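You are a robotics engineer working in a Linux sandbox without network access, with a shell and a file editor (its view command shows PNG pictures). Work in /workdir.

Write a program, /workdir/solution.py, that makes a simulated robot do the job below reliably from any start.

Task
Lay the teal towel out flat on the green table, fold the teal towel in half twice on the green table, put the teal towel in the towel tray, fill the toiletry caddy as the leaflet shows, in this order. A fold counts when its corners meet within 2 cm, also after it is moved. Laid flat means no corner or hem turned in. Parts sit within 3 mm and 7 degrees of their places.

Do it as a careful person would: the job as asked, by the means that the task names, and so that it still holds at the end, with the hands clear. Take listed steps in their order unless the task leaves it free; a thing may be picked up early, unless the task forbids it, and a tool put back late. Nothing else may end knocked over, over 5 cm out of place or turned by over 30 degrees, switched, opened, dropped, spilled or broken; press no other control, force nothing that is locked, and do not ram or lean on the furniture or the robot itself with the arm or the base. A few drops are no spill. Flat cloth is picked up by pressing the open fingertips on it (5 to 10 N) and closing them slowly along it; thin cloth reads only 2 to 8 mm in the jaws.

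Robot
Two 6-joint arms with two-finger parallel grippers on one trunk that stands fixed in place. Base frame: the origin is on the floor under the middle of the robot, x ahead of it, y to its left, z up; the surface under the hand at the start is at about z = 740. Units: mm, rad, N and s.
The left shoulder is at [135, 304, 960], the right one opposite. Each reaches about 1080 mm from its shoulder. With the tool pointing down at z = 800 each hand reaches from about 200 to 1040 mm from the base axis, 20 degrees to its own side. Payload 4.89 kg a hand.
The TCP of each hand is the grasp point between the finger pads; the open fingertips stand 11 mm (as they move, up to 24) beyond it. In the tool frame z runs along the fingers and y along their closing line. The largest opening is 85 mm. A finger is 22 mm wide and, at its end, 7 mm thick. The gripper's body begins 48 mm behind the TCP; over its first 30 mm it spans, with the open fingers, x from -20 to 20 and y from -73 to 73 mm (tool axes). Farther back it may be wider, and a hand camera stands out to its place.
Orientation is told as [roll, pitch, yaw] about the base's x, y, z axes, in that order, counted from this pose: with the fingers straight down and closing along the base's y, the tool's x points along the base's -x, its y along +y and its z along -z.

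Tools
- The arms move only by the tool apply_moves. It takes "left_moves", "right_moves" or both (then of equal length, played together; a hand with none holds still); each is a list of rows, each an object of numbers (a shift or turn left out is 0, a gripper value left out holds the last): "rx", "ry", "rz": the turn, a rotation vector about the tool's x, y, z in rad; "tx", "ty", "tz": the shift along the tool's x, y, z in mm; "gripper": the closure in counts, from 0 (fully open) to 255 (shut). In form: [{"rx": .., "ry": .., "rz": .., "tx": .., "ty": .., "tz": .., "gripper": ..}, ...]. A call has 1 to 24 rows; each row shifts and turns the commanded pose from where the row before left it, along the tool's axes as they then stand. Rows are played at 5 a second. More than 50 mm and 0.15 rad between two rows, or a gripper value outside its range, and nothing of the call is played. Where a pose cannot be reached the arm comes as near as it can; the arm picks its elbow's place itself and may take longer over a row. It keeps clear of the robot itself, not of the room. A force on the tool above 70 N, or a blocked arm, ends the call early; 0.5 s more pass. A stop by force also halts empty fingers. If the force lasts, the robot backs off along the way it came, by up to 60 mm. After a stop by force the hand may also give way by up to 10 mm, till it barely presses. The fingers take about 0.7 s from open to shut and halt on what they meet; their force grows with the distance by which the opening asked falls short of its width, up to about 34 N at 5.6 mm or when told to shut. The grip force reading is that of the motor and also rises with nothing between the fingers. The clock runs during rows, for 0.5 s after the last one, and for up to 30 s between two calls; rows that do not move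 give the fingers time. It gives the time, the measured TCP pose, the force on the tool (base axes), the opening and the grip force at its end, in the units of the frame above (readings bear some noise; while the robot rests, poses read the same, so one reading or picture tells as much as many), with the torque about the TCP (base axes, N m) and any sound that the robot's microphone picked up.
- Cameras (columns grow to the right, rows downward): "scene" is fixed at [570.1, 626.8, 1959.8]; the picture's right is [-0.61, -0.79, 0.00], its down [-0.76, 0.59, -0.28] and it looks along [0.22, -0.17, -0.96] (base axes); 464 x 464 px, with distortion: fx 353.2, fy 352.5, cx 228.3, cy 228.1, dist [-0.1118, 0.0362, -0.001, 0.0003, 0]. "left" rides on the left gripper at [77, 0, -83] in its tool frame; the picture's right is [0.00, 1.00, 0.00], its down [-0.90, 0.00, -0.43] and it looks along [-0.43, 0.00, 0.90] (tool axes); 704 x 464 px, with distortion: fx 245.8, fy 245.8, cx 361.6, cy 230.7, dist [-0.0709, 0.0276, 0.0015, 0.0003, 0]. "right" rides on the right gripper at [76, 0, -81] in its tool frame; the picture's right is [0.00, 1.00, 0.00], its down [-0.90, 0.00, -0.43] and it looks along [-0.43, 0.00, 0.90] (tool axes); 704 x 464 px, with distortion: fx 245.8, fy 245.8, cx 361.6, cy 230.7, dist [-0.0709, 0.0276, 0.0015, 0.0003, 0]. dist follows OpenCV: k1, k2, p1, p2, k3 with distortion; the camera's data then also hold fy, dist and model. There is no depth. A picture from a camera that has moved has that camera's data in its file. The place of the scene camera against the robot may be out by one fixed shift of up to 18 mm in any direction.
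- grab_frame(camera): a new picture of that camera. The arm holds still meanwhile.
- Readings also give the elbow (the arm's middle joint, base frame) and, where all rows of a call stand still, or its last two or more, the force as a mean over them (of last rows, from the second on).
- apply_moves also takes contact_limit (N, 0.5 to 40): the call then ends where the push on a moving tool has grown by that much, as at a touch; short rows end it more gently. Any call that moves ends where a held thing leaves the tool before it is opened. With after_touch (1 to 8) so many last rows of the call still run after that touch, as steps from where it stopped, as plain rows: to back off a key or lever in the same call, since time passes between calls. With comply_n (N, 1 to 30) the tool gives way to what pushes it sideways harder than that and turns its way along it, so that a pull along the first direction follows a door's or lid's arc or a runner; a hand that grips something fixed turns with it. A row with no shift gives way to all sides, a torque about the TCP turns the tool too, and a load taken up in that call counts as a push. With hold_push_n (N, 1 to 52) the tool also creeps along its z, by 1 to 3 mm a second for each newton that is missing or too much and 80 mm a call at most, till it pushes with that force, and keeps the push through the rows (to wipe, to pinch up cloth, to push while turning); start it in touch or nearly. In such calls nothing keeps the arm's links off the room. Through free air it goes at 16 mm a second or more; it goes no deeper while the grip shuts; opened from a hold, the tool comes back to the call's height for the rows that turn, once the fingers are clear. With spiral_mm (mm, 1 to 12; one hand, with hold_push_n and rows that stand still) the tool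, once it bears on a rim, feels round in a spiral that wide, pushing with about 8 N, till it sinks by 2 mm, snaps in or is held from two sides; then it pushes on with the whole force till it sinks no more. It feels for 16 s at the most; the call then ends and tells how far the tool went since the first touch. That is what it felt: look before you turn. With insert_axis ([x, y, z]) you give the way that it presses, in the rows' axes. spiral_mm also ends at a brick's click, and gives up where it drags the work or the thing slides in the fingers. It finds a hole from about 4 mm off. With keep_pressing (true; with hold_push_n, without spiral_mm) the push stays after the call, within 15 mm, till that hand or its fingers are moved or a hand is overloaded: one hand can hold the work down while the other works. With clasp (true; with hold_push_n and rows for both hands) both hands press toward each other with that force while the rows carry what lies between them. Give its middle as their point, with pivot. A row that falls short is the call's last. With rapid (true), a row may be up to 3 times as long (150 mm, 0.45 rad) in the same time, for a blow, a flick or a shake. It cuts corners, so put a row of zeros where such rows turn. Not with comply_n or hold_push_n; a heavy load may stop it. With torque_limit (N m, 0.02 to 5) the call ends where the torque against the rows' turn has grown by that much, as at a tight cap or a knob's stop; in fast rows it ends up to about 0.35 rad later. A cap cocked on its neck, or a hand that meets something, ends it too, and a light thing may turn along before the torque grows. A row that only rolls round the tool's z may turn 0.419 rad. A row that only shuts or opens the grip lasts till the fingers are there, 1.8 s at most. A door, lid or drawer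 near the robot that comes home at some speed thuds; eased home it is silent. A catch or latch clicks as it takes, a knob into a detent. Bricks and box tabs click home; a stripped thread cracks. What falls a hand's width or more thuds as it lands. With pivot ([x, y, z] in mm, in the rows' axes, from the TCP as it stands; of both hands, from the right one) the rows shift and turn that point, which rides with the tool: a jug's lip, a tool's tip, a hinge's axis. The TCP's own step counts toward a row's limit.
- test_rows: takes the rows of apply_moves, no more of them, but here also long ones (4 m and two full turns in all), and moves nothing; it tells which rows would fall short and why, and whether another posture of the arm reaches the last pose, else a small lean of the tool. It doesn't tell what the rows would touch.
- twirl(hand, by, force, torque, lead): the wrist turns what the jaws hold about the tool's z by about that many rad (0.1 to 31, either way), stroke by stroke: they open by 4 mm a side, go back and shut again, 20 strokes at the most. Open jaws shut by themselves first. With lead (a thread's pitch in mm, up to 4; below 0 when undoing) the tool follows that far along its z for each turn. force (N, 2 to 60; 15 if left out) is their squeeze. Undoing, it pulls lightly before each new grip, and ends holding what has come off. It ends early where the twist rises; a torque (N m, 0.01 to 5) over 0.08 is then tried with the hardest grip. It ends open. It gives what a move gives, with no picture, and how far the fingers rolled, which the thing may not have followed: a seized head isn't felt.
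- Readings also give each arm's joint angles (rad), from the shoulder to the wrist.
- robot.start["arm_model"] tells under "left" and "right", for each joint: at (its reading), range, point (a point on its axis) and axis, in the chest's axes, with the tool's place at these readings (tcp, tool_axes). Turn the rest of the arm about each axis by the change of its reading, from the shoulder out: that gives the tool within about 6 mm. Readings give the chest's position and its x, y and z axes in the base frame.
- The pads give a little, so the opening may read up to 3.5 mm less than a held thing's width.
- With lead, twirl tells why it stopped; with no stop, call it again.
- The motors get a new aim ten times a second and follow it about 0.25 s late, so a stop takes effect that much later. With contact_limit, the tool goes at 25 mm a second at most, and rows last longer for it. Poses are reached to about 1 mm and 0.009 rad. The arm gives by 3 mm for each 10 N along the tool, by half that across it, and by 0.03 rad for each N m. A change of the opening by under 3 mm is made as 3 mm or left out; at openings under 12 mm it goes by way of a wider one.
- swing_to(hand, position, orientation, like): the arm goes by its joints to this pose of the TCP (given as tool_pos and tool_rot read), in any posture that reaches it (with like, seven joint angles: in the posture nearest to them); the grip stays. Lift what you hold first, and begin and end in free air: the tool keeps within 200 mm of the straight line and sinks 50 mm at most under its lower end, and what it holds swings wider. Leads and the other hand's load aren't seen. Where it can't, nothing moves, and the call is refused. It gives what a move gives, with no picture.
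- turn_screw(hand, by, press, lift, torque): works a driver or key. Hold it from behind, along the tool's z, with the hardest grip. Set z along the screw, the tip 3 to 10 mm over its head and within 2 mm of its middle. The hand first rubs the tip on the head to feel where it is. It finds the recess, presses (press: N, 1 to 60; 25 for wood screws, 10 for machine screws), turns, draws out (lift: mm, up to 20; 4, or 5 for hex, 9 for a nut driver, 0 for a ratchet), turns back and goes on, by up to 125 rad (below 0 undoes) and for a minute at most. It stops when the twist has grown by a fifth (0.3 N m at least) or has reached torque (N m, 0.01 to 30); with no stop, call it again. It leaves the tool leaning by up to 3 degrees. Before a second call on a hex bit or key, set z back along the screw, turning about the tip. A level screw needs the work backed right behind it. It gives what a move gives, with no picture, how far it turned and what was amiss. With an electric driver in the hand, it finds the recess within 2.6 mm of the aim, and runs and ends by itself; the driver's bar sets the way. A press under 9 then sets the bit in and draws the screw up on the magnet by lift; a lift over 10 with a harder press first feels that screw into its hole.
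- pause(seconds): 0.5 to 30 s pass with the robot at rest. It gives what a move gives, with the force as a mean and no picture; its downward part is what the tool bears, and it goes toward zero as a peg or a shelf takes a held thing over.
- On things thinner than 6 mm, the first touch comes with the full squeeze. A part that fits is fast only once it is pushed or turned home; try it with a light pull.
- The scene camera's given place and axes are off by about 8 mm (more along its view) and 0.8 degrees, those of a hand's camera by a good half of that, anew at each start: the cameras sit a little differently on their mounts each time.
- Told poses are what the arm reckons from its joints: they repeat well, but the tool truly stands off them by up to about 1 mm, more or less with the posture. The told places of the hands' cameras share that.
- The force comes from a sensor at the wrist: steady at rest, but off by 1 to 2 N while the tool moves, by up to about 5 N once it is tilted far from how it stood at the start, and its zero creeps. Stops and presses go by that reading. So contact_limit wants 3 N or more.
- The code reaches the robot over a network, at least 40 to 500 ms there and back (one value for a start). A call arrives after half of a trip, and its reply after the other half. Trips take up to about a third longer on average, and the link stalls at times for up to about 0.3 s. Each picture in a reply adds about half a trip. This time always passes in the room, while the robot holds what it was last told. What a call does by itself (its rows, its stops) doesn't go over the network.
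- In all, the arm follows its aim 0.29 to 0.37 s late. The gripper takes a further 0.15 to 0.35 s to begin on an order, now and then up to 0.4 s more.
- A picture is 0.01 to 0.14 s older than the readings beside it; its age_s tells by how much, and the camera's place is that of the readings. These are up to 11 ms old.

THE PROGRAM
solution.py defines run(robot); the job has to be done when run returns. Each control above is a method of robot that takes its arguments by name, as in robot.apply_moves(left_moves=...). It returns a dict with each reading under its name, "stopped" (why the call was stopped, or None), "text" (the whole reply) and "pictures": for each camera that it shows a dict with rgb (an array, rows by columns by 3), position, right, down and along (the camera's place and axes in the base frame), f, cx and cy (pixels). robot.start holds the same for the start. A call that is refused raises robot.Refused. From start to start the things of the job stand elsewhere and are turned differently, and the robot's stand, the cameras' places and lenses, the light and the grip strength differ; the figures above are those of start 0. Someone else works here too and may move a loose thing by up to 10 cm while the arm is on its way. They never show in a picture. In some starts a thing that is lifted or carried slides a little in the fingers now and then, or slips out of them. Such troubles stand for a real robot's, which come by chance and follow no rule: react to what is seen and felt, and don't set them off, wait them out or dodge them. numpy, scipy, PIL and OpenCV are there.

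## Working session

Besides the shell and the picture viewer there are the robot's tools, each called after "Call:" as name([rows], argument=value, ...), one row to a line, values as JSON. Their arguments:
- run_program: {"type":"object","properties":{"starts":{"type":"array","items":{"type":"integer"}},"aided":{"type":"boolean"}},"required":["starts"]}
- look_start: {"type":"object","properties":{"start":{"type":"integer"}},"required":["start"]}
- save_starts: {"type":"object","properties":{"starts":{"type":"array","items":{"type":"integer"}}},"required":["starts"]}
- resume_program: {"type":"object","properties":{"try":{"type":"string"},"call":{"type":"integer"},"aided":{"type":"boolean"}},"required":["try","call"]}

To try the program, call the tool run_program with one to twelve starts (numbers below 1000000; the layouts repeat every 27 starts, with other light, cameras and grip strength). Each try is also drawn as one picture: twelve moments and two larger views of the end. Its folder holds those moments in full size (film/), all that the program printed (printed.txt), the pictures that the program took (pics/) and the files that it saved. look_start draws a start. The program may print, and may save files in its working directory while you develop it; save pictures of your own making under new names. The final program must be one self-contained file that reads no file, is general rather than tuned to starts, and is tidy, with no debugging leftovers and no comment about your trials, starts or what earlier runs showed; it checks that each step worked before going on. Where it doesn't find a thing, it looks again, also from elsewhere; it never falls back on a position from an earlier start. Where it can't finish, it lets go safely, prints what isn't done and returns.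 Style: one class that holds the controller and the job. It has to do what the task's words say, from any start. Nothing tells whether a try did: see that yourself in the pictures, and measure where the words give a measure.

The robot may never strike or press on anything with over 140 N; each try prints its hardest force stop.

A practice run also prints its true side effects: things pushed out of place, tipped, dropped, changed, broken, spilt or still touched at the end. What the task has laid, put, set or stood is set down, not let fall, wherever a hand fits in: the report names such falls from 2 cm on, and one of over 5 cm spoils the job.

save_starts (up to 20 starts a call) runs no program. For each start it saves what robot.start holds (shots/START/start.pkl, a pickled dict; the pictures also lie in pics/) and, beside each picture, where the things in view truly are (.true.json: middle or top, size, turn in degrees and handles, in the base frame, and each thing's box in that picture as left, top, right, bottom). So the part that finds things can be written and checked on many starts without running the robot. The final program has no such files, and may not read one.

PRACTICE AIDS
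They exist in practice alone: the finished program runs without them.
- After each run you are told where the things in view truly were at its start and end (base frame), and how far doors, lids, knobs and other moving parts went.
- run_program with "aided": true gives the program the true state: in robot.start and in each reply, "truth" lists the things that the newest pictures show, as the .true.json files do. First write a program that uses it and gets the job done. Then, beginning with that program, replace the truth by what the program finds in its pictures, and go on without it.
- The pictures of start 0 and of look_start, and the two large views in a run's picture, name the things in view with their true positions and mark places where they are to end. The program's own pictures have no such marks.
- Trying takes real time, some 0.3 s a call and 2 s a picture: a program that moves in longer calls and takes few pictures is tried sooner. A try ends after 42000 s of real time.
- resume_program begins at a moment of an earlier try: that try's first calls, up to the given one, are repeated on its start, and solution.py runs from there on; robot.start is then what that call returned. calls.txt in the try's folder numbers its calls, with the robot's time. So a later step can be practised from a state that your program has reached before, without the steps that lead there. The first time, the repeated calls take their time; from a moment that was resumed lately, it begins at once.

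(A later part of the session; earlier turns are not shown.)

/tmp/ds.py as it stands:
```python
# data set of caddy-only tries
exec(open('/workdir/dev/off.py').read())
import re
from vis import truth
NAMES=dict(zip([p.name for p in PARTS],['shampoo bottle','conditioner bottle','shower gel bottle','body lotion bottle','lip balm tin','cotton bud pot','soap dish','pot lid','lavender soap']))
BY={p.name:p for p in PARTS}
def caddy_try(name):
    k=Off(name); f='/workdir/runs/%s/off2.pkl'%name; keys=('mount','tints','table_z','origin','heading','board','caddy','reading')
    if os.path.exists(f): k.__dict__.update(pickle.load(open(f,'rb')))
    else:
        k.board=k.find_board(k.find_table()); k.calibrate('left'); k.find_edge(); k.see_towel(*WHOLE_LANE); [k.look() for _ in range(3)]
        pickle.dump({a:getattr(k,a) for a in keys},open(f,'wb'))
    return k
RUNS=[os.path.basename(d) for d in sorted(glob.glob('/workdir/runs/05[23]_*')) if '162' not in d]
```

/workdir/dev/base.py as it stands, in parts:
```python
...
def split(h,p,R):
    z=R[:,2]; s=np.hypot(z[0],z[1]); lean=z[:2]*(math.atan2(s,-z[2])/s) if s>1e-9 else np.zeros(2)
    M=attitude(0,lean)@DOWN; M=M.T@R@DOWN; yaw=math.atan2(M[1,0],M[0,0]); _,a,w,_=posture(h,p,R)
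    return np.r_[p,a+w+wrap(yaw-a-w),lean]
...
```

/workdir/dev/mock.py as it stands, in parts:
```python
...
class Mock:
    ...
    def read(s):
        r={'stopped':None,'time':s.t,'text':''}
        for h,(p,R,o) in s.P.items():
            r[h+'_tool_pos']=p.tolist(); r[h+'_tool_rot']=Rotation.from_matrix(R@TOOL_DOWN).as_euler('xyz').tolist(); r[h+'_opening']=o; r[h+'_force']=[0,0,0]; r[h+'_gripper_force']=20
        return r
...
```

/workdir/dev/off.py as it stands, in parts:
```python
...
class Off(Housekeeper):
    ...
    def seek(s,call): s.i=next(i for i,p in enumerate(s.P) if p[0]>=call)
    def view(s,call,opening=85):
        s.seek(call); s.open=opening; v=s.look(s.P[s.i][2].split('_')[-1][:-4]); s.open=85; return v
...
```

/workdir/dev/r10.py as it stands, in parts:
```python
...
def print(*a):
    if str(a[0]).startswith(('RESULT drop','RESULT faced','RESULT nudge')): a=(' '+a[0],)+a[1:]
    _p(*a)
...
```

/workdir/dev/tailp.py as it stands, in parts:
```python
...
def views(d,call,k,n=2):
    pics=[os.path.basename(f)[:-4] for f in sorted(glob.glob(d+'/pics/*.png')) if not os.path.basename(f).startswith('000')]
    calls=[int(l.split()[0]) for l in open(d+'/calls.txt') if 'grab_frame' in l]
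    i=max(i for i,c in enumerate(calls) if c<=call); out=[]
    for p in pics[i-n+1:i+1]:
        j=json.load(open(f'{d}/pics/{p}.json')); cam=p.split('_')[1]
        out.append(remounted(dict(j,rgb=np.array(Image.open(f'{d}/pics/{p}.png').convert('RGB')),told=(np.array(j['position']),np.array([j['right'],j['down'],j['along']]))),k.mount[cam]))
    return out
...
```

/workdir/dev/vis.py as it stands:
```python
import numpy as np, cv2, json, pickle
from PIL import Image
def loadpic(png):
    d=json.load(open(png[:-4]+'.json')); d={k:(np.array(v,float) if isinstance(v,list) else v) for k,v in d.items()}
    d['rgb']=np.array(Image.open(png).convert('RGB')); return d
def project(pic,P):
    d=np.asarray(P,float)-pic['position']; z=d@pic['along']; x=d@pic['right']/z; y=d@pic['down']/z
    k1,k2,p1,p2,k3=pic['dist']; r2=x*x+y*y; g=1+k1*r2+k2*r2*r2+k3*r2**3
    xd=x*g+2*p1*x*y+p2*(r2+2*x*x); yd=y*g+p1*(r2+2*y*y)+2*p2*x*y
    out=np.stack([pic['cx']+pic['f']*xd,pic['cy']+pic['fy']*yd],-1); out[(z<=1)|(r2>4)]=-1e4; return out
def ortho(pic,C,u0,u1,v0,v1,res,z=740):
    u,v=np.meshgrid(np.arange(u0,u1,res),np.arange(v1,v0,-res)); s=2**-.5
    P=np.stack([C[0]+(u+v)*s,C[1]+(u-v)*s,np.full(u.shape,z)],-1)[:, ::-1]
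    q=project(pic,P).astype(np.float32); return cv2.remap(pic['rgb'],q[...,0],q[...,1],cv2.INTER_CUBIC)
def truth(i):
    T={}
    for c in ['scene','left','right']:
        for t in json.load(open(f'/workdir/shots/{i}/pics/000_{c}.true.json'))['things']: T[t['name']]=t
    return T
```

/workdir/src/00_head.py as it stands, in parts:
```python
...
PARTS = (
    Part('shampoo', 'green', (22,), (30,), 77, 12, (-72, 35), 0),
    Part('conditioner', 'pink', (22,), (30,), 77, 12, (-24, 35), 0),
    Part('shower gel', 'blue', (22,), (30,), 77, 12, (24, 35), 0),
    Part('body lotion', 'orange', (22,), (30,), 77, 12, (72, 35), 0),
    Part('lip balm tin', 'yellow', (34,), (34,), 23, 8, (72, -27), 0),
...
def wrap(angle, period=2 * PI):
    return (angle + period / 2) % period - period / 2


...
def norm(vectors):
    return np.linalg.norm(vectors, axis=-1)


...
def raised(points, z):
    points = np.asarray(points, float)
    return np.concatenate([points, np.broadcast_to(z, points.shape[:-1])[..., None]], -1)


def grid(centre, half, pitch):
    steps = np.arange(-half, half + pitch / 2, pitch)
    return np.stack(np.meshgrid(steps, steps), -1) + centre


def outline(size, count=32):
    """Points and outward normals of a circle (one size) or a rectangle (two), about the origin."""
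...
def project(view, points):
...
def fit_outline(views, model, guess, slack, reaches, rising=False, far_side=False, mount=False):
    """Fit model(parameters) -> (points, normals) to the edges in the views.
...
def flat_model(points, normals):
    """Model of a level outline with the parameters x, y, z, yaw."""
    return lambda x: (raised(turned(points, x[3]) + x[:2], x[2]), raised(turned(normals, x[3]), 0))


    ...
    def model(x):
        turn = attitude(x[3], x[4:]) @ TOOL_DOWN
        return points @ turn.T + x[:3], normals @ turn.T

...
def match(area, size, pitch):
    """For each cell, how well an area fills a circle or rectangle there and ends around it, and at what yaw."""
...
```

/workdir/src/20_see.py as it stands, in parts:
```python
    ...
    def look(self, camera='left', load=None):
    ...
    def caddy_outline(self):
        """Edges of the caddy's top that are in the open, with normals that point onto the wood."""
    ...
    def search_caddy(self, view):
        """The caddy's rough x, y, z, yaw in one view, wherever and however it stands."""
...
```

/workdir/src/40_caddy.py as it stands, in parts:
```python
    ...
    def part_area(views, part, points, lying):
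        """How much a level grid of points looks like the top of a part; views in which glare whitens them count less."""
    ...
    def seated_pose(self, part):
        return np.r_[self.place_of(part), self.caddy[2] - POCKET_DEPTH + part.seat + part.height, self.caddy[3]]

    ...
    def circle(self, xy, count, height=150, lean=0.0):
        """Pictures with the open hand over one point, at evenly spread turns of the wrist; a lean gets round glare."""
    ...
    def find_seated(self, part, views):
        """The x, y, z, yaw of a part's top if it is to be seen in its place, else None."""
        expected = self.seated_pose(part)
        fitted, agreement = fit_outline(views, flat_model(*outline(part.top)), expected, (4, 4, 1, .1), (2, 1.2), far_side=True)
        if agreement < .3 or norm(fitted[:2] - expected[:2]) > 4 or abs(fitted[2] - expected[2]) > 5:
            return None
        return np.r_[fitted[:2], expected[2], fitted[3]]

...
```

```bash
cd /workdir; grep -n -B4 -A12 "drop lip balm tin" runs/054_start191/log.txt | cut -c1-170; echo; grep -n -B4 -A26 "drop pot lid" runs/054_start211/log.txt | cut -c1-170;  echo; grep -n -B3 -A36 "drop cotton" runs/054_start201/log.txt | cut -c1-170
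```

```text
80-#345 t662   caddy True 0.85 [ 0.   0.1  0.  -0.1]
81-#351 t676 inspect lip balm tin [470.2  58.5 771.7  -0.1]  (array([ 0.2, -0.5, -0.3]), 90.0, 0)
82-#356 t690   settle 3 [-0.1 -0.3 -0.1]
83-#359 t694  take True check [0.2 0.3] 0.79 at [ 0.4  0.1 14.5] open 34.3 17.1
84: RESULT drop lip balm tin t696
85-    #361 the held thing left the tool | 
86-#370 t719   caddy True 0.83 [ 0.  -0.1 -0.   0. ]
87-#386 t749   caddy True 0.71 [ 0.   0.3  0.  -0.2]
88-#394 t767   caddy True 0.78 [-0.   0.1 -0.  -0.1]
89-#402 t786   caddy True 0.61 [-0.2 -0.1  0.  -0. ]
90-#418 t818   caddy True 0.75 [0.1 0.  0.  0.2]
91-#431 t844   caddy True 0.77 [ 0.1 -0.3  0.   0.2]
92-#440 t865   caddy True 0.72 [-0.1  0.3 -0.  -0.2]
93-FAILED lip balm tin the lip balm tin was not found #440 [-403.  187.] [749.0, 772.0] 180
94-#446 t881   caddy True 0.79 [ 0.1 -0.3  0.   0.3]
95-#460 t909 inspect cotton bud pot [601.2  63.8 798.7  -0.2]  (array([ 1.2, -1.2, -0.3]), -135.0, 0)
96-#463 t920   settle 1 [-0.3 -0.1  0.3]

103-#415 t931  seat True foot over caddy top -9.7 xy [ 0.4 -0.6] F [0.2, -0.7, 1.4] open 58.0
104-#424 t949 inspect pot lid [478.9 326.7 765.6  -0. ]  (array([-0.1, -0.3, -0.4]), -135.0, 0)
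105-#428 t958   settle 3 [-0.5  0.3  0. ]
106-#431 t963  take True check [ 0.3 -0. ] 0.83 at [ 0.7 -0.3 15.5] open 41.6 17.7
107: RESULT drop pot lid t965
108-    #433 the held thing left the tool | 
109-#443 t991   caddy True 0.80 [-0.4 -0.3  0.  -0.2]
110-#449 t1006 inspect pot lid [649.7 387.  756.6  -0.1]  (array([-0.3,  0. , -0.4]), -17.0, 180)
111-#454 t1021   settle 3 [ 0.1 -0.   0.8]
112-#455 t1021  take False check [ 2.8 -1.6] 0.58 at [-0.1 -0.  35.8] open 56.3 0.1
113-#465 t1043   caddy True 0.81 [-0.1  0.  -0.  -0. ]
114-#471 t1058 inspect pot lid [650.  387.  756.6  -0. ]  (array([-0. , -0. , -0.4]), -17.0, 180)
115-#474 t1070   settle 1 [ 0.2  0.  -0.2]
116-#475 t1070  take False check [ 2.3 -1.4] 0.62 at [-0.2  0.  36.8] open 56.3 0.0
117-#485 t1092   caddy True 0.82 [ 0.1  0.   0.  -0. ]
118-#491 t1106 inspect pot lid [649.9 386.9 756.6  -0. ]  (array([-0.1, -0.1, -0.4]), -17.0, 180)
119-#494 t1118   settle 1 [0.1 0.3 0.2]
120-#495 t1118  take False check [ 2.5 -1.7] 0.58 at [-0.1 -0.4 36.4] open 56.3 0.2
121-#505 t1140   caddy True 0.81 [-0.1  0.  -0.   0. ]
122-#511 t1155 inspect pot lid [650.  386.7 756.6  -0. ]  (array([ 0. , -0.3, -0.4]), -17.0, 180)
123- RESULT nudge pot lid
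124-#511 t1155  preslide (100,301,3) (-36,243,2) (-98,280,9) (139,130,6) open 0.26 top 68
125-#517 t1172  slid (100,301,3) (-36,243,2) (-98,280,9) (139,130,6) open 0.26 top 68
126-#517 t1172  nudged by [25.  0.  0.  0.]
127-#530 t1200 inspect pot lid [658.9 391.  756.6  -0.2]  (array([ 0.9,  4. , -0.4]), -17.0, 180)
128-#532 t1206   settle 1 [-0.  -0.2 -0.4]
129-#533 t1206  take False check [0.7 1.2] 0.21 at [-0.   0.2 37. ] open 56.0 0.0
130-#543 t1227   caddy True 0.80 [-0.  0.  0.  0.]
131-#549 t1242 inspect pot lid [657.  386.6 756.6  -0.1]  (array([-1. , -0.4, -0.4]), -17.0, 180)
132-#554 t1257   settle 3 [-0.3  0.2  0.6]
133-#555 t1257  take False check [ 2.6 -1.3] 0.71 at [ 0.3 -0.2 36. ] open 56.0 0.1

73-#283 t549 inspect cotton bud pot [564.7 100.5 799.7  -0. ]  (array([0.7, 0.5, 0.7]), -135.0, 0)
74-#288 t563   settle 3 [-0.1  0.5  0.2]
75-#291 t567  take True check [0.2 0.1] 0.88 at [ 0.1 -0.5  5.4] open 40.0 17.6
76: RESULT drop cotton bud pot t574
77-    #294 the held thing left the tool | 
78-#304 t595   caddy True 0.73 [ 0.3  0.1 -0.  -0.1]
79-#333 t649   caddy True 0.72 [ 0.1 -0.2 -0.   0. ]
80-#348 t679   caddy True 0.61 [0.  0.  0.  0.1]
81-#369 t720 inspect cotton bud pot [769.3  10.6 819.7  -0. ]  (array([ 5.3,  0.6, -0.3]), -110.0, 61)
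82-#372 t731   settle 1 [-0.2 -0.1 -0.3]
83-#373 t731  take False check [-2.  -1.9] 0.25 at [ 0.3  0.  37.1] open 54.4 0.0
84-#383 t750   caddy True 0.73 [-0.2  0.2  0.  -0.1]
85-#413 t805   caddy True 0.72 [ 0.  -0.2 -0.  -0. ]
86-#427 t834   caddy True 0.58 [ 0.  -0.2 -0.   0.1]
87-#448 t875 inspect cotton bud pot [765.1   8.4 809.7  -0.2]  (array([  1.1,  -1.6, -10.3]), -110.0, 61)
88-#453 t889   settle 3 [ 0.3 -0.1  0.4]
89-#454 t889  take False check [1.2 1.3] 0.25 at [-0.3  0.1 36.4] open 54.4 0.2
90-#464 t908   caddy True 0.73 [ 0.1  0.5  0.  -0.1]
91-#494 t962   caddy True 0.72 [ 0.1 -0.5 -0.  -0. ]
92-#509 t993   caddy True 0.58 [-0.1  0.1  0.   0.1]
93-#530 t1034 inspect cotton bud pot [767.8  11.6 819.7   0.1]  (array([ 3.8,  1.6, -0.3]), -110.0, 61)
94-#534 t1047   settle 2 [ 0.  -0.1 -0.2]
95-#535 t1047  take False check [-1.2 -2.7] 0.25 at [-0.   0.1 37. ] open 54.4 0.0
96-#545 t1066   caddy True 0.74 [-0.2  0.2  0.  -0.1]
97-#569 t1111   caddy True 0.72 [ 0.1  0.  -0.  -0. ]
98-#584 t1142   caddy True 0.60 [ 0.2 -0.2  0.   0.2]
99-#605 t1183 inspect cotton bud pot [768.   11.2 819.7   0. ]  (array([ 4. ,  1.2, -0.3]), -110.0, 61)
100-#610 t1196   settle 3 [-1.  -0.  -0.3]
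101-#611 t1196  take False check [-1.1 -2.3] 0.17 at [ 0.9  0.2 37.1] open 54.4 0.0
102-#621 t1215   caddy True 0.73 [-0.3  0.2 -0.  -0.1]
103-#645 t1261   caddy True 0.72 [ 0.1 -0.1 -0.  -0.1]
104-#659 t1291   caddy True 0.61 [-0.   0.2  0.   0.2]
105-#680 t1332 inspect cotton bud pot [769.4   6.5 819.7   0. ]  (array([ 5.4, -3.5, -0.3]), -110.0, 61)
106-#685 t1346   settle 3 [ 0.6 -0.1 -0. ]
107-#686 t1346  take False check [ 1.6 -1.9] 0.42 at [-0.6 -0.1 36.8] open 54.4 0.1
108-#696 t1365   caddy True 0.74 [ 0.1  0.  -0.  -0.2]
109-#726 t1419   caddy True 0.71 [-0.2 -0.2 -0.   0. ]
110-#741 t1450   caddy True 0.60 [0.  0.  0.  0.1]
111-#762 t1490 inspect cotton bud pot [764.    9.1 809.7  -0. ]  (array([ -0. ,  -0.9, -10.3]), -110.0, 61)
112-#767 t1505   settle 3 [-0.4  0.3 -0.3]
```

```bash
cd /workdir; grep -n -A4 "def misplaced" dev/tail2.py; cat runs/05[234]_*/log.txt | grep -o "caddy \(True\|False\) [0-9.]*" | awk '{printf "%s %.1f\n",$2,int($3*10)/10}' | sort | uniq -c; grep -H "caddy True" runs/05[234]_*/log.txt | python3 -c "
import sys,re
for l in sys.stdin:
    v=[abs(float(x)) for x in re.search(r'\[(.*)\]',l).group(1).split()]
    if max(v)>6: print(l.strip())"
cat > /tmp/d9.py <<'E'
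exec(open('/tmp/ds.py').read())
R=[os.path.basename(d) for d in sorted(glob.glob('/workdir/runs/05[234]_*')) if '162' not in d]
for name in R[int(sys.argv[1])::2]:
    L=open('/workdir/runs/%s/log.txt'%name).read()
    m=re.search(r'RESULT off (\S+)',L)
    if not m or float(m.group(1))>3: continue
    k=caddy_try(name); c=re.search(r'\ncaddy \[(.*?)\] (\S+)',L); k.caddy=np.r_[np.array(c.group(1).split(','),float)[:2],k.caddy[2],math.radians(float(c.group(2)))]
    k.seated=set(PARTS); views=[k.view(p[0]) for p in k.P[-4:]]; model=flat_model(*k.caddy_outline())
    f,a=fit_outline(views,model,k.caddy,(5,5,.005,.05),(3,2,1.2),rising=True)
    g,b=fit_outline(views,model,k.search_caddy(views[-1]),(5,5,.005,.05),(3,2,1.2),rising=True)
    o=name+' a %.2f e %.1f search %.2f e %.0f %.0f|'%(a,norm(f[:2]-k.caddy[:2]),b,norm(g[:2]-k.caddy[:2]),wrap(g[3]-k.caddy[3])*57.3); k.caddy=f
    for p in (PARTS[0],PARTS[1],PARTS[4],PARTS[7],PARTS[8]):
        e=k.seated_pose(p); ff,aa=fit_outline(views,flat_model(*outline(p.top)),e,(4,4,1,.1),(2,1.2),far_side=True)
        cells=grid(e[:2],45,1); s=match(k.part_area(views,p,raised(cells,e[2]),False),p.top,1)[0]*(norm(cells-e[:2])<15); d=norm(cells.reshape(-1,2)[s.argmax()]-e[:2])
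        o+=' %.2f %.1f %4.1f/%.2f %.0f |'%(aa,norm(ff[:2]-e[:2]),ff[2]-e[2],s.max(),d)
    print(o)
E
(python3 /tmp/d9.py 0 > /tmp/o0.txt 2>&1 &  python3 /tmp/d9.py 1 > /tmp/o1.txt 2>&1; wait); cat /tmp/o0.txt /tmp/o1.txt
```

```text
50:    def misplaced(s):
51-        r=super().misplaced(); print('RESULT misplaced',[p.name for p in r],'t%d'%s.robot.time); s.report(); return r
52-    def let_go(s,*a,**k):
53-        super().let_go(*a,**k); s.tw(' letgo')
54-    def flat_spot(s):
      1 False 0.1
      3 False 0.2
      2 False 0.3
     24 True 0.4
     96 True 0.5
    142 True 0.6
    162 True 0.7
    240 True 0.8
    356 True 0.9
      7 True 1.0
runs/053_start174/log.txt:#632 t1387   caddy True 0.50 [-60.6 -15.6   0.  -89.9]
runs/053_start174/log.txt:#665 t1457   caddy True 0.82 [ 64.8  11.6  -0.  -90.2]
runs/053_start174/log.txt:#754 t1648   caddy True 0.46 [ 7.7 -5.4 -0.  -5.8]
runs/053_start174/log.txt:#773 t1691   caddy True 0.69 [ 12.1 -23.9  -0.   -7.4]
runs/054_start193/log.txt:#466 t1026   caddy True 0.62 [  1.9 -55.6  -0.   90.5]
runs/054_start193/log.txt:#635 t1404   caddy True 0.48 [ -1.1  54.4   0.  -89.3]
runs/054_start201/log.txt:#1682 t3415   caddy True 0.43 [-0.2 -9.5 -0.  -1. ]
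052_start116 a 0.56 e 0.8 search 0.28 e 159 90| 0.92 0.4 -0.2/0.84 1 | 0.95 0.7 -0.1/0.68 1 | 0.99 0.4 -0.1/0.74 1 | 0.88 0.6 -0.9/0.76 1 | 0.69 1.1  1.8/0.64 11 |
052_start137 a 0.69 e 0.3 search 0.68 e 0 -180| 0.96 0.8 -0.6/0.79 4 | 0.95 1.0 -0.6/0.83 3 | 0.93 0.5 -0.4/0.07 8 | 0.97 0.3 -0.8/0.84 1 | 0.89 0.9  1.3/0.88 2 |
052_start147 a 0.55 e 0.9 search 0.25 e 132 178| 0.99 0.7 -1.0/0.78 2 | 0.88 0.5 -1.1/0.12 8 | 0.96 0.3  1.1/0.05 10 | 0.83 0.2 -0.9/0.78 1 | 0.91 1.3  1.3/0.90 1 |
052_start150 a 0.62 e 0.6 search 0.21 e 147 8| 0.92 0.8 -0.8/0.79 3 | 0.96 0.5 -0.9/0.74 2 | 0.98 0.2 -0.4/0.87 1 | 0.78 0.6 -1.1/0.82 0 | 0.69 1.9  1.7/0.89 2 |
052_start157 a 0.68 e 2.3 search 0.22 e 180 -103| 0.97 0.4 -1.1/0.77 2 | 1.00 0.6 -0.3/0.83 2 | 1.00 1.0 -0.3/0.23 4 | 0.81 0.3 -0.7/0.85 1 | 0.86 0.8  1.3/0.89 1 |
052_start161 a 0.51 e 1.4 search 0.32 e 157 90| 0.91 0.9 -0.3/0.86 2 | 1.00 0.6 -0.4/0.80 1 | 0.96 0.7 -0.4/0.78 2 | 0.85 0.5 -1.2/0.83 0 | 0.82 1.1  1.9/0.89 1 |
053_start163 a 0.51 e 0.3 search 0.35 e 174 88| 0.84 0.4 -0.8/0.74 1 | 0.94 0.4 -0.8/0.67 1 | 0.97 0.6  0.3/0.81 1 | 0.85 0.5 -1.0/0.86 0 | 0.68 0.6  3.9/0.91 2 |
053_start177 a 0.61 e 0.4 search 0.24 e 174 98| 0.89 0.1 -0.3/0.82 2 | 0.96 0.8 -0.5/0.76 2 | 0.96 0.5 -0.4/0.77 1 | 0.91 0.6 -0.9/0.80 0 | 0.74 0.6  1.4/0.87 1 |
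054_start187 a 0.68 e 0.4 search 0.37 e 156 90| 0.95 0.8 -1.0/0.83 2 | 0.99 0.7 -1.1/0.82 2 | 0.99 0.9 -0.7/0.82 1 | 0.84 0.7 -1.3/0.84 0 | 1.00 1.5  1.4/0.83 2 |
054_start196 a 0.58 e 0.4 search 0.29 e 160 91| 1.00 0.7 -0.5/0.79 1 | 0.99 0.7 -0.5/0.81 1 | 0.94 0.4 -0.1/0.78 1 | 0.74 0.2  0.1/0.84 1 | 0.89 1.0  2.1/0.83 2 |
052_start117 a 0.65 e 0.7 search 0.65 e 1 -180| 0.83 0.5 -0.3/0.83 2 | 0.95 1.1 -0.9/0.71 3 | 1.00 1.3 -0.9/0.64 2 | 0.94 0.2 -1.1/0.83 1 | 0.72 1.1  2.3/0.82 1 |
052_start140 a 0.55 e 1.6 search 0.40 e 156 90| 0.99 0.4 -0.5/0.79 2 | 0.99 0.3 -0.4/0.88 1 | 1.00 0.7  0.1/0.79 1 | 0.74 0.7 -0.7/0.88 0 | 0.82 1.4  1.2/0.82 1 |
052_start148 a 0.57 e 0.3 search 0.28 e 159 91| 0.92 0.8 -0.6/0.85 1 | 0.96 0.5 -0.5/0.76 1 | 1.00 0.7 -0.4/0.71 2 | 0.93 0.8 -1.0/0.86 2 | 1.00 1.1  2.0/0.84 1 |
052_start155 a 0.54 e 0.5 search 0.35 e 157 91| 0.89 0.5 -0.7/0.80 2 | 0.95 0.8 -0.6/0.77 2 | 0.99 0.7  0.5/0.79 1 | 0.78 1.0 -0.5/0.85 0 | 0.67 0.7  2.4/0.87 2 |
052_start158 a 0.54 e 1.0 search 0.29 e 159 90| 0.88 0.4 -0.6/0.84 1 | 1.00 0.6 -0.7/0.77 1 | 0.99 0.5  0.5/0.75 1 | 0.86 0.7 -0.4/0.87 1 | 0.88 1.9  2.4/0.88 2 |
052_start30 a 0.56 e 1.3 search 0.32 e 157 90| 0.90 1.1 -0.0/0.79 3 | 0.93 0.7  0.0/0.64 2 | 0.93 1.1 -0.2/0.85 1 | 0.86 1.0 -0.6/0.83 1 | 0.78 1.2  2.8/0.65 11 |
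053_start164 a 0.64 e 1.2 search 0.23 e 210 -109| 0.99 1.1 -0.4/0.79 3 | 0.93 0.9 -0.9/0.83 3 | 0.99 1.2 -1.0/0.29 3 | 0.96 0.7 -0.7/0.87 1 | 0.85 1.4  3.3/0.84 2 |
053_start171 a 0.55 e 0.8 search 0.54 e 1 -180| 1.00 0.4 -0.9/0.75 2 | 0.95 0.6 -0.8/0.61 2 | 1.00 0.9 -0.7/0.68 2 | 0.87 1.0 -0.6/0.88 1 | 0.69 1.0  2.4/0.83 2 |
053_start180 a 0.53 e 0.6 search 0.29 e 159 90| 0.90 0.4 -1.0/0.86 1 | 1.00 0.9 -0.8/0.81 2 | 0.98 0.7 -0.3/0.76 1 | 0.89 0.5 -1.1/0.83 2 | 0.96 0.9  1.6/0.86 1 |
054_start189 a 0.48 e 0.3 search 0.30 e 159 90| 0.92 0.9 -0.7/0.82 2 | 0.99 0.6 -0.7/0.72 1 | 1.00 0.7  0.1/0.74 1 | 0.90 0.6 -0.9/0.84 0 | 0.80 2.0  2.8/0.83 2 |
054_start193 a 0.50 e 0.7 search 0.48 e 1 1| 0.97 0.2 -0.0/0.90 1 | 0.97 0.4 -0.6/0.77 2 | 0.99 0.6 -0.4/0.85 1 | 0.78 0.8 -0.7/0.88 1 | 0.77 1.6  2.1/0.75 1 |
054_start198 a 0.56 e 1.0 search 0.23 e 190 -178| 0.99 0.6 -0.4/0.77 2 | 0.94 0.6 -0.4/0.75 2 | 0.99 0.7 -1.0/0.94 2 | 0.78 0.8  0.2/0.81 1 | 0.78 0.2  2.1/0.80 2 |
054_start203 a 0.57 e 0.4 search 0.27 e 157 90| 0.99 0.8 -0.7/0.86 2 | 0.96 0.5 -0.7/0.87 1 | 0.96 0.3  0.3/0.82 1 | 0.74 0.9 -0.8/0.83 2 | 0.90 0.4  2.2/0.87 1 |
054_start207 a 0.56 e 0.5 search 0.31 e 159 90| 0.93 0.3 -0.7/0.87 1 | 1.00 0.1 -0.7/0.84 1 | 1.00 0.6  0.4/0.83 1 | 0.80 0.2 -0.4/0.87 1 | 1.00 1.7  2.4/0.89 1 |
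```

```bash
cd /workdir; cat > /tmp/d10.py <<'E'
exec(open('/tmp/ds.py').read())
R=[os.path.basename(d) for d in sorted(glob.glob('/workdir/runs/05[234]_*')) if '162' not in d]
IM=[]
for name in R:
    L=open('/workdir/runs/%s/log.txt'%name).read().split('\n'); k=None; cur=None; drops=0; d=np.zeros(4); seated=set(); prev=''
    for l in L:
        drops+="RESULT drop" in l
        if 'seat True' in l: seated.add(cur)
        m=re.match(r'#(\d+) t\d+ inspect (.*?) \[',l)
        if m: cur=BY[m.group(2)]
        m=re.match(r'#(\d+) .*  caddy (\w+) (\S+) \[(.*?)\]',l)
        if m:
            e=np.array(m.group(4).split(),float)/[1,1,1,57.3]
            if ('take True' in prev or 'bring' in prev or 'caddy False' in prev) and (m.group(2)=='False' or float(m.group(3))<.5 or norm(e)>6) and name[-3:] not in ('201','184'):
                k=caddy_try(name); k.caddy=k.caddy+d; k.seated=seated
                k.seek(int(m.group(1))+drops); k.open=cur.top[0]; v=k.look(load=cur); model=flat_model(*k.caddy_outline())
                f,a=fit_outline([v],model,k.caddy,(5,5,.005,.05),(3,2,1.2),rising=True); o=k.caddy; k.caddy=f
                n=[p.name for p in seated if k.find_seated(p,[v]) is not None]; k.caddy=o+e
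                print(name,l.strip(),cur.name,'| %.2f'%a,(f-o)*[1,1,1,57],len(n),'/',len(seated),'| at logged',sum(k.find_seated(p,[v]) is not None for p in seated))
                if a<.4:
                    im=v['rgb'].copy(); im[v['hidden']]//=2
                    for q in project(v,model(f)[0]): cv2.circle(im,tuple(int(x) for x in q),2,(255,0,0),-1)
                    IM.append(im)
            d+=e
        prev=l
IM=(IM+[IM[0]*0]*4)[:4]; cv2.imwrite('/tmp/a.png',np.vstack([np.hstack(IM[:2]),np.hstack(IM[2:])])[...,::-1])
E
python3 /tmp/d10.py
```

```text
052_start150 #228 t389   caddy False 0.38 [0. 0. 0. 0.] soap dish | 0.36 [ 0.6  1.5 -0.   2. ] 1 / 6 | at logged 1
052_start150 #281 t480   caddy True 0.47 [0.1 0.4 0.  0.9] soap | 0.47 [0.  0.3 0.  0.9] 1 / 8 | at logged 1
053_start164 #475 t863   caddy True 0.42 [ 1.2 -0.3 -0.  -0.2] soap dish | 0.41 [ 1.2 -0.2 -0.  -0.1] 3 / 6 | at logged 3
053_start164 #642 t1168   caddy True 0.42 [ 0.7 -0.8  0.  -0.4] soap | 0.41 [ 0.8 -0.7 -0.  -0.3] 5 / 8 | at logged 5
053_start171 #398 t763   caddy True 0.45 [ 1.8  1.2  0.  -2. ] cotton bud pot | 0.63 [ 1.3  0.3 -0.  -1. ] 1 / 5 | at logged 1
053_start171 #445 t850   caddy True 0.43 [ 2.1  3.1  0.  -1.6] soap dish | 0.25 [ 2.8  2.4 -0.  -1.7] 0 / 6 | at logged 0
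053_start171 #550 t1055   caddy True 0.48 [3.1 3.2 0.  0.2] soap | 0.48 [2.9 3.3 0.  0.4] 1 / 8 | at logged 1
053_start172 #632 t1428   caddy True 0.40 [-1.6  0.5 -0.  -1.1] cotton bud pot | 0.49 [-0.7  0.3  0.  -0.2] 0 / 3 | at logged 0
053_start172 #659 t1486   caddy False 0.17 [0. 0. 0. 0.] soap dish | 0.30 [ 0.4  2.7 -0.   1.5] 0 / 4 | at logged 1
053_start172 #815 t1855   caddy False 0.21 [0. 0. 0. 0.] soap | 0.35 [-0.9 -0.2  0.   0.3] 2 / 4 | at logged 1
053_start172 #954 t2200   caddy False 0.34 [0. 0. 0. 0.] soap | 0.35 [2.1 2.3 0.  0. ] 2 / 4 | at logged 1
053_start174 #632 t1387   caddy True 0.50 [-60.6 -15.6   0.  -89.9] soap dish | 0.32 [ 0.  -0.2 -0.   0. ] 0 / 6 | at logged 0
053_start174 #754 t1648   caddy True 0.46 [ 7.7 -5.4 -0.  -5.8] soap | 0.27 [ 7.3 -5.3 -0.  -5.6] 0 / 7 | at logged 0
053_start177 #536 t1095   caddy True 0.47 [ 0.8  0.7 -0.   1. ] soap | 0.39 [ 0.7  0.4 -0.   0.5] 2 / 8 | at logged 2
054_start193 #466 t1026   caddy True 0.62 [  1.9 -55.6  -0.   90.5] soap | 0.35 [-0.7  0.   0.   1.5] 2 / 8 | at logged 0
054_start198 #320 t627   caddy True 0.45 [ 1.6  3.  -0.  -1.7] cotton bud pot | 0.58 [ 0.1  0.7 -0.   0.1] 2 / 5 | at logged 0
054_start198 #372 t738   caddy False 0.25 [0. 0. 0. 0.] soap dish | 0.35 [3.3 2.9 0.  1.5] 2 / 6 | at logged 1
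054_start198 #493 t992   caddy True 0.41 [ 3.5  3.4 -0.   1.1] soap | 0.42 [ 3.5  3.5 -0.   1. ] 3 / 8 | at logged 3
054_start204 #471 t918   caddy False 0.29 [0. 0. 0. 0.] soap dish | 0.35 [ 1.2  2.7 -0.   2. ] 1 / 5 | at logged 1
054_start204 #546 t1052   caddy True 0.42 [-0.2 -0.1  0.   0.1] soap | 0.42 [-0.1 -0.1 -0.   0.1] 2 / 7 | at logged 2
054_start211 #411 t922   caddy True 0.47 [ 0.4  0.3 -0.   0.2] soap dish | 0.47 [0.4 0.4 0.  0.1] 4 / 6 | at logged 4
```

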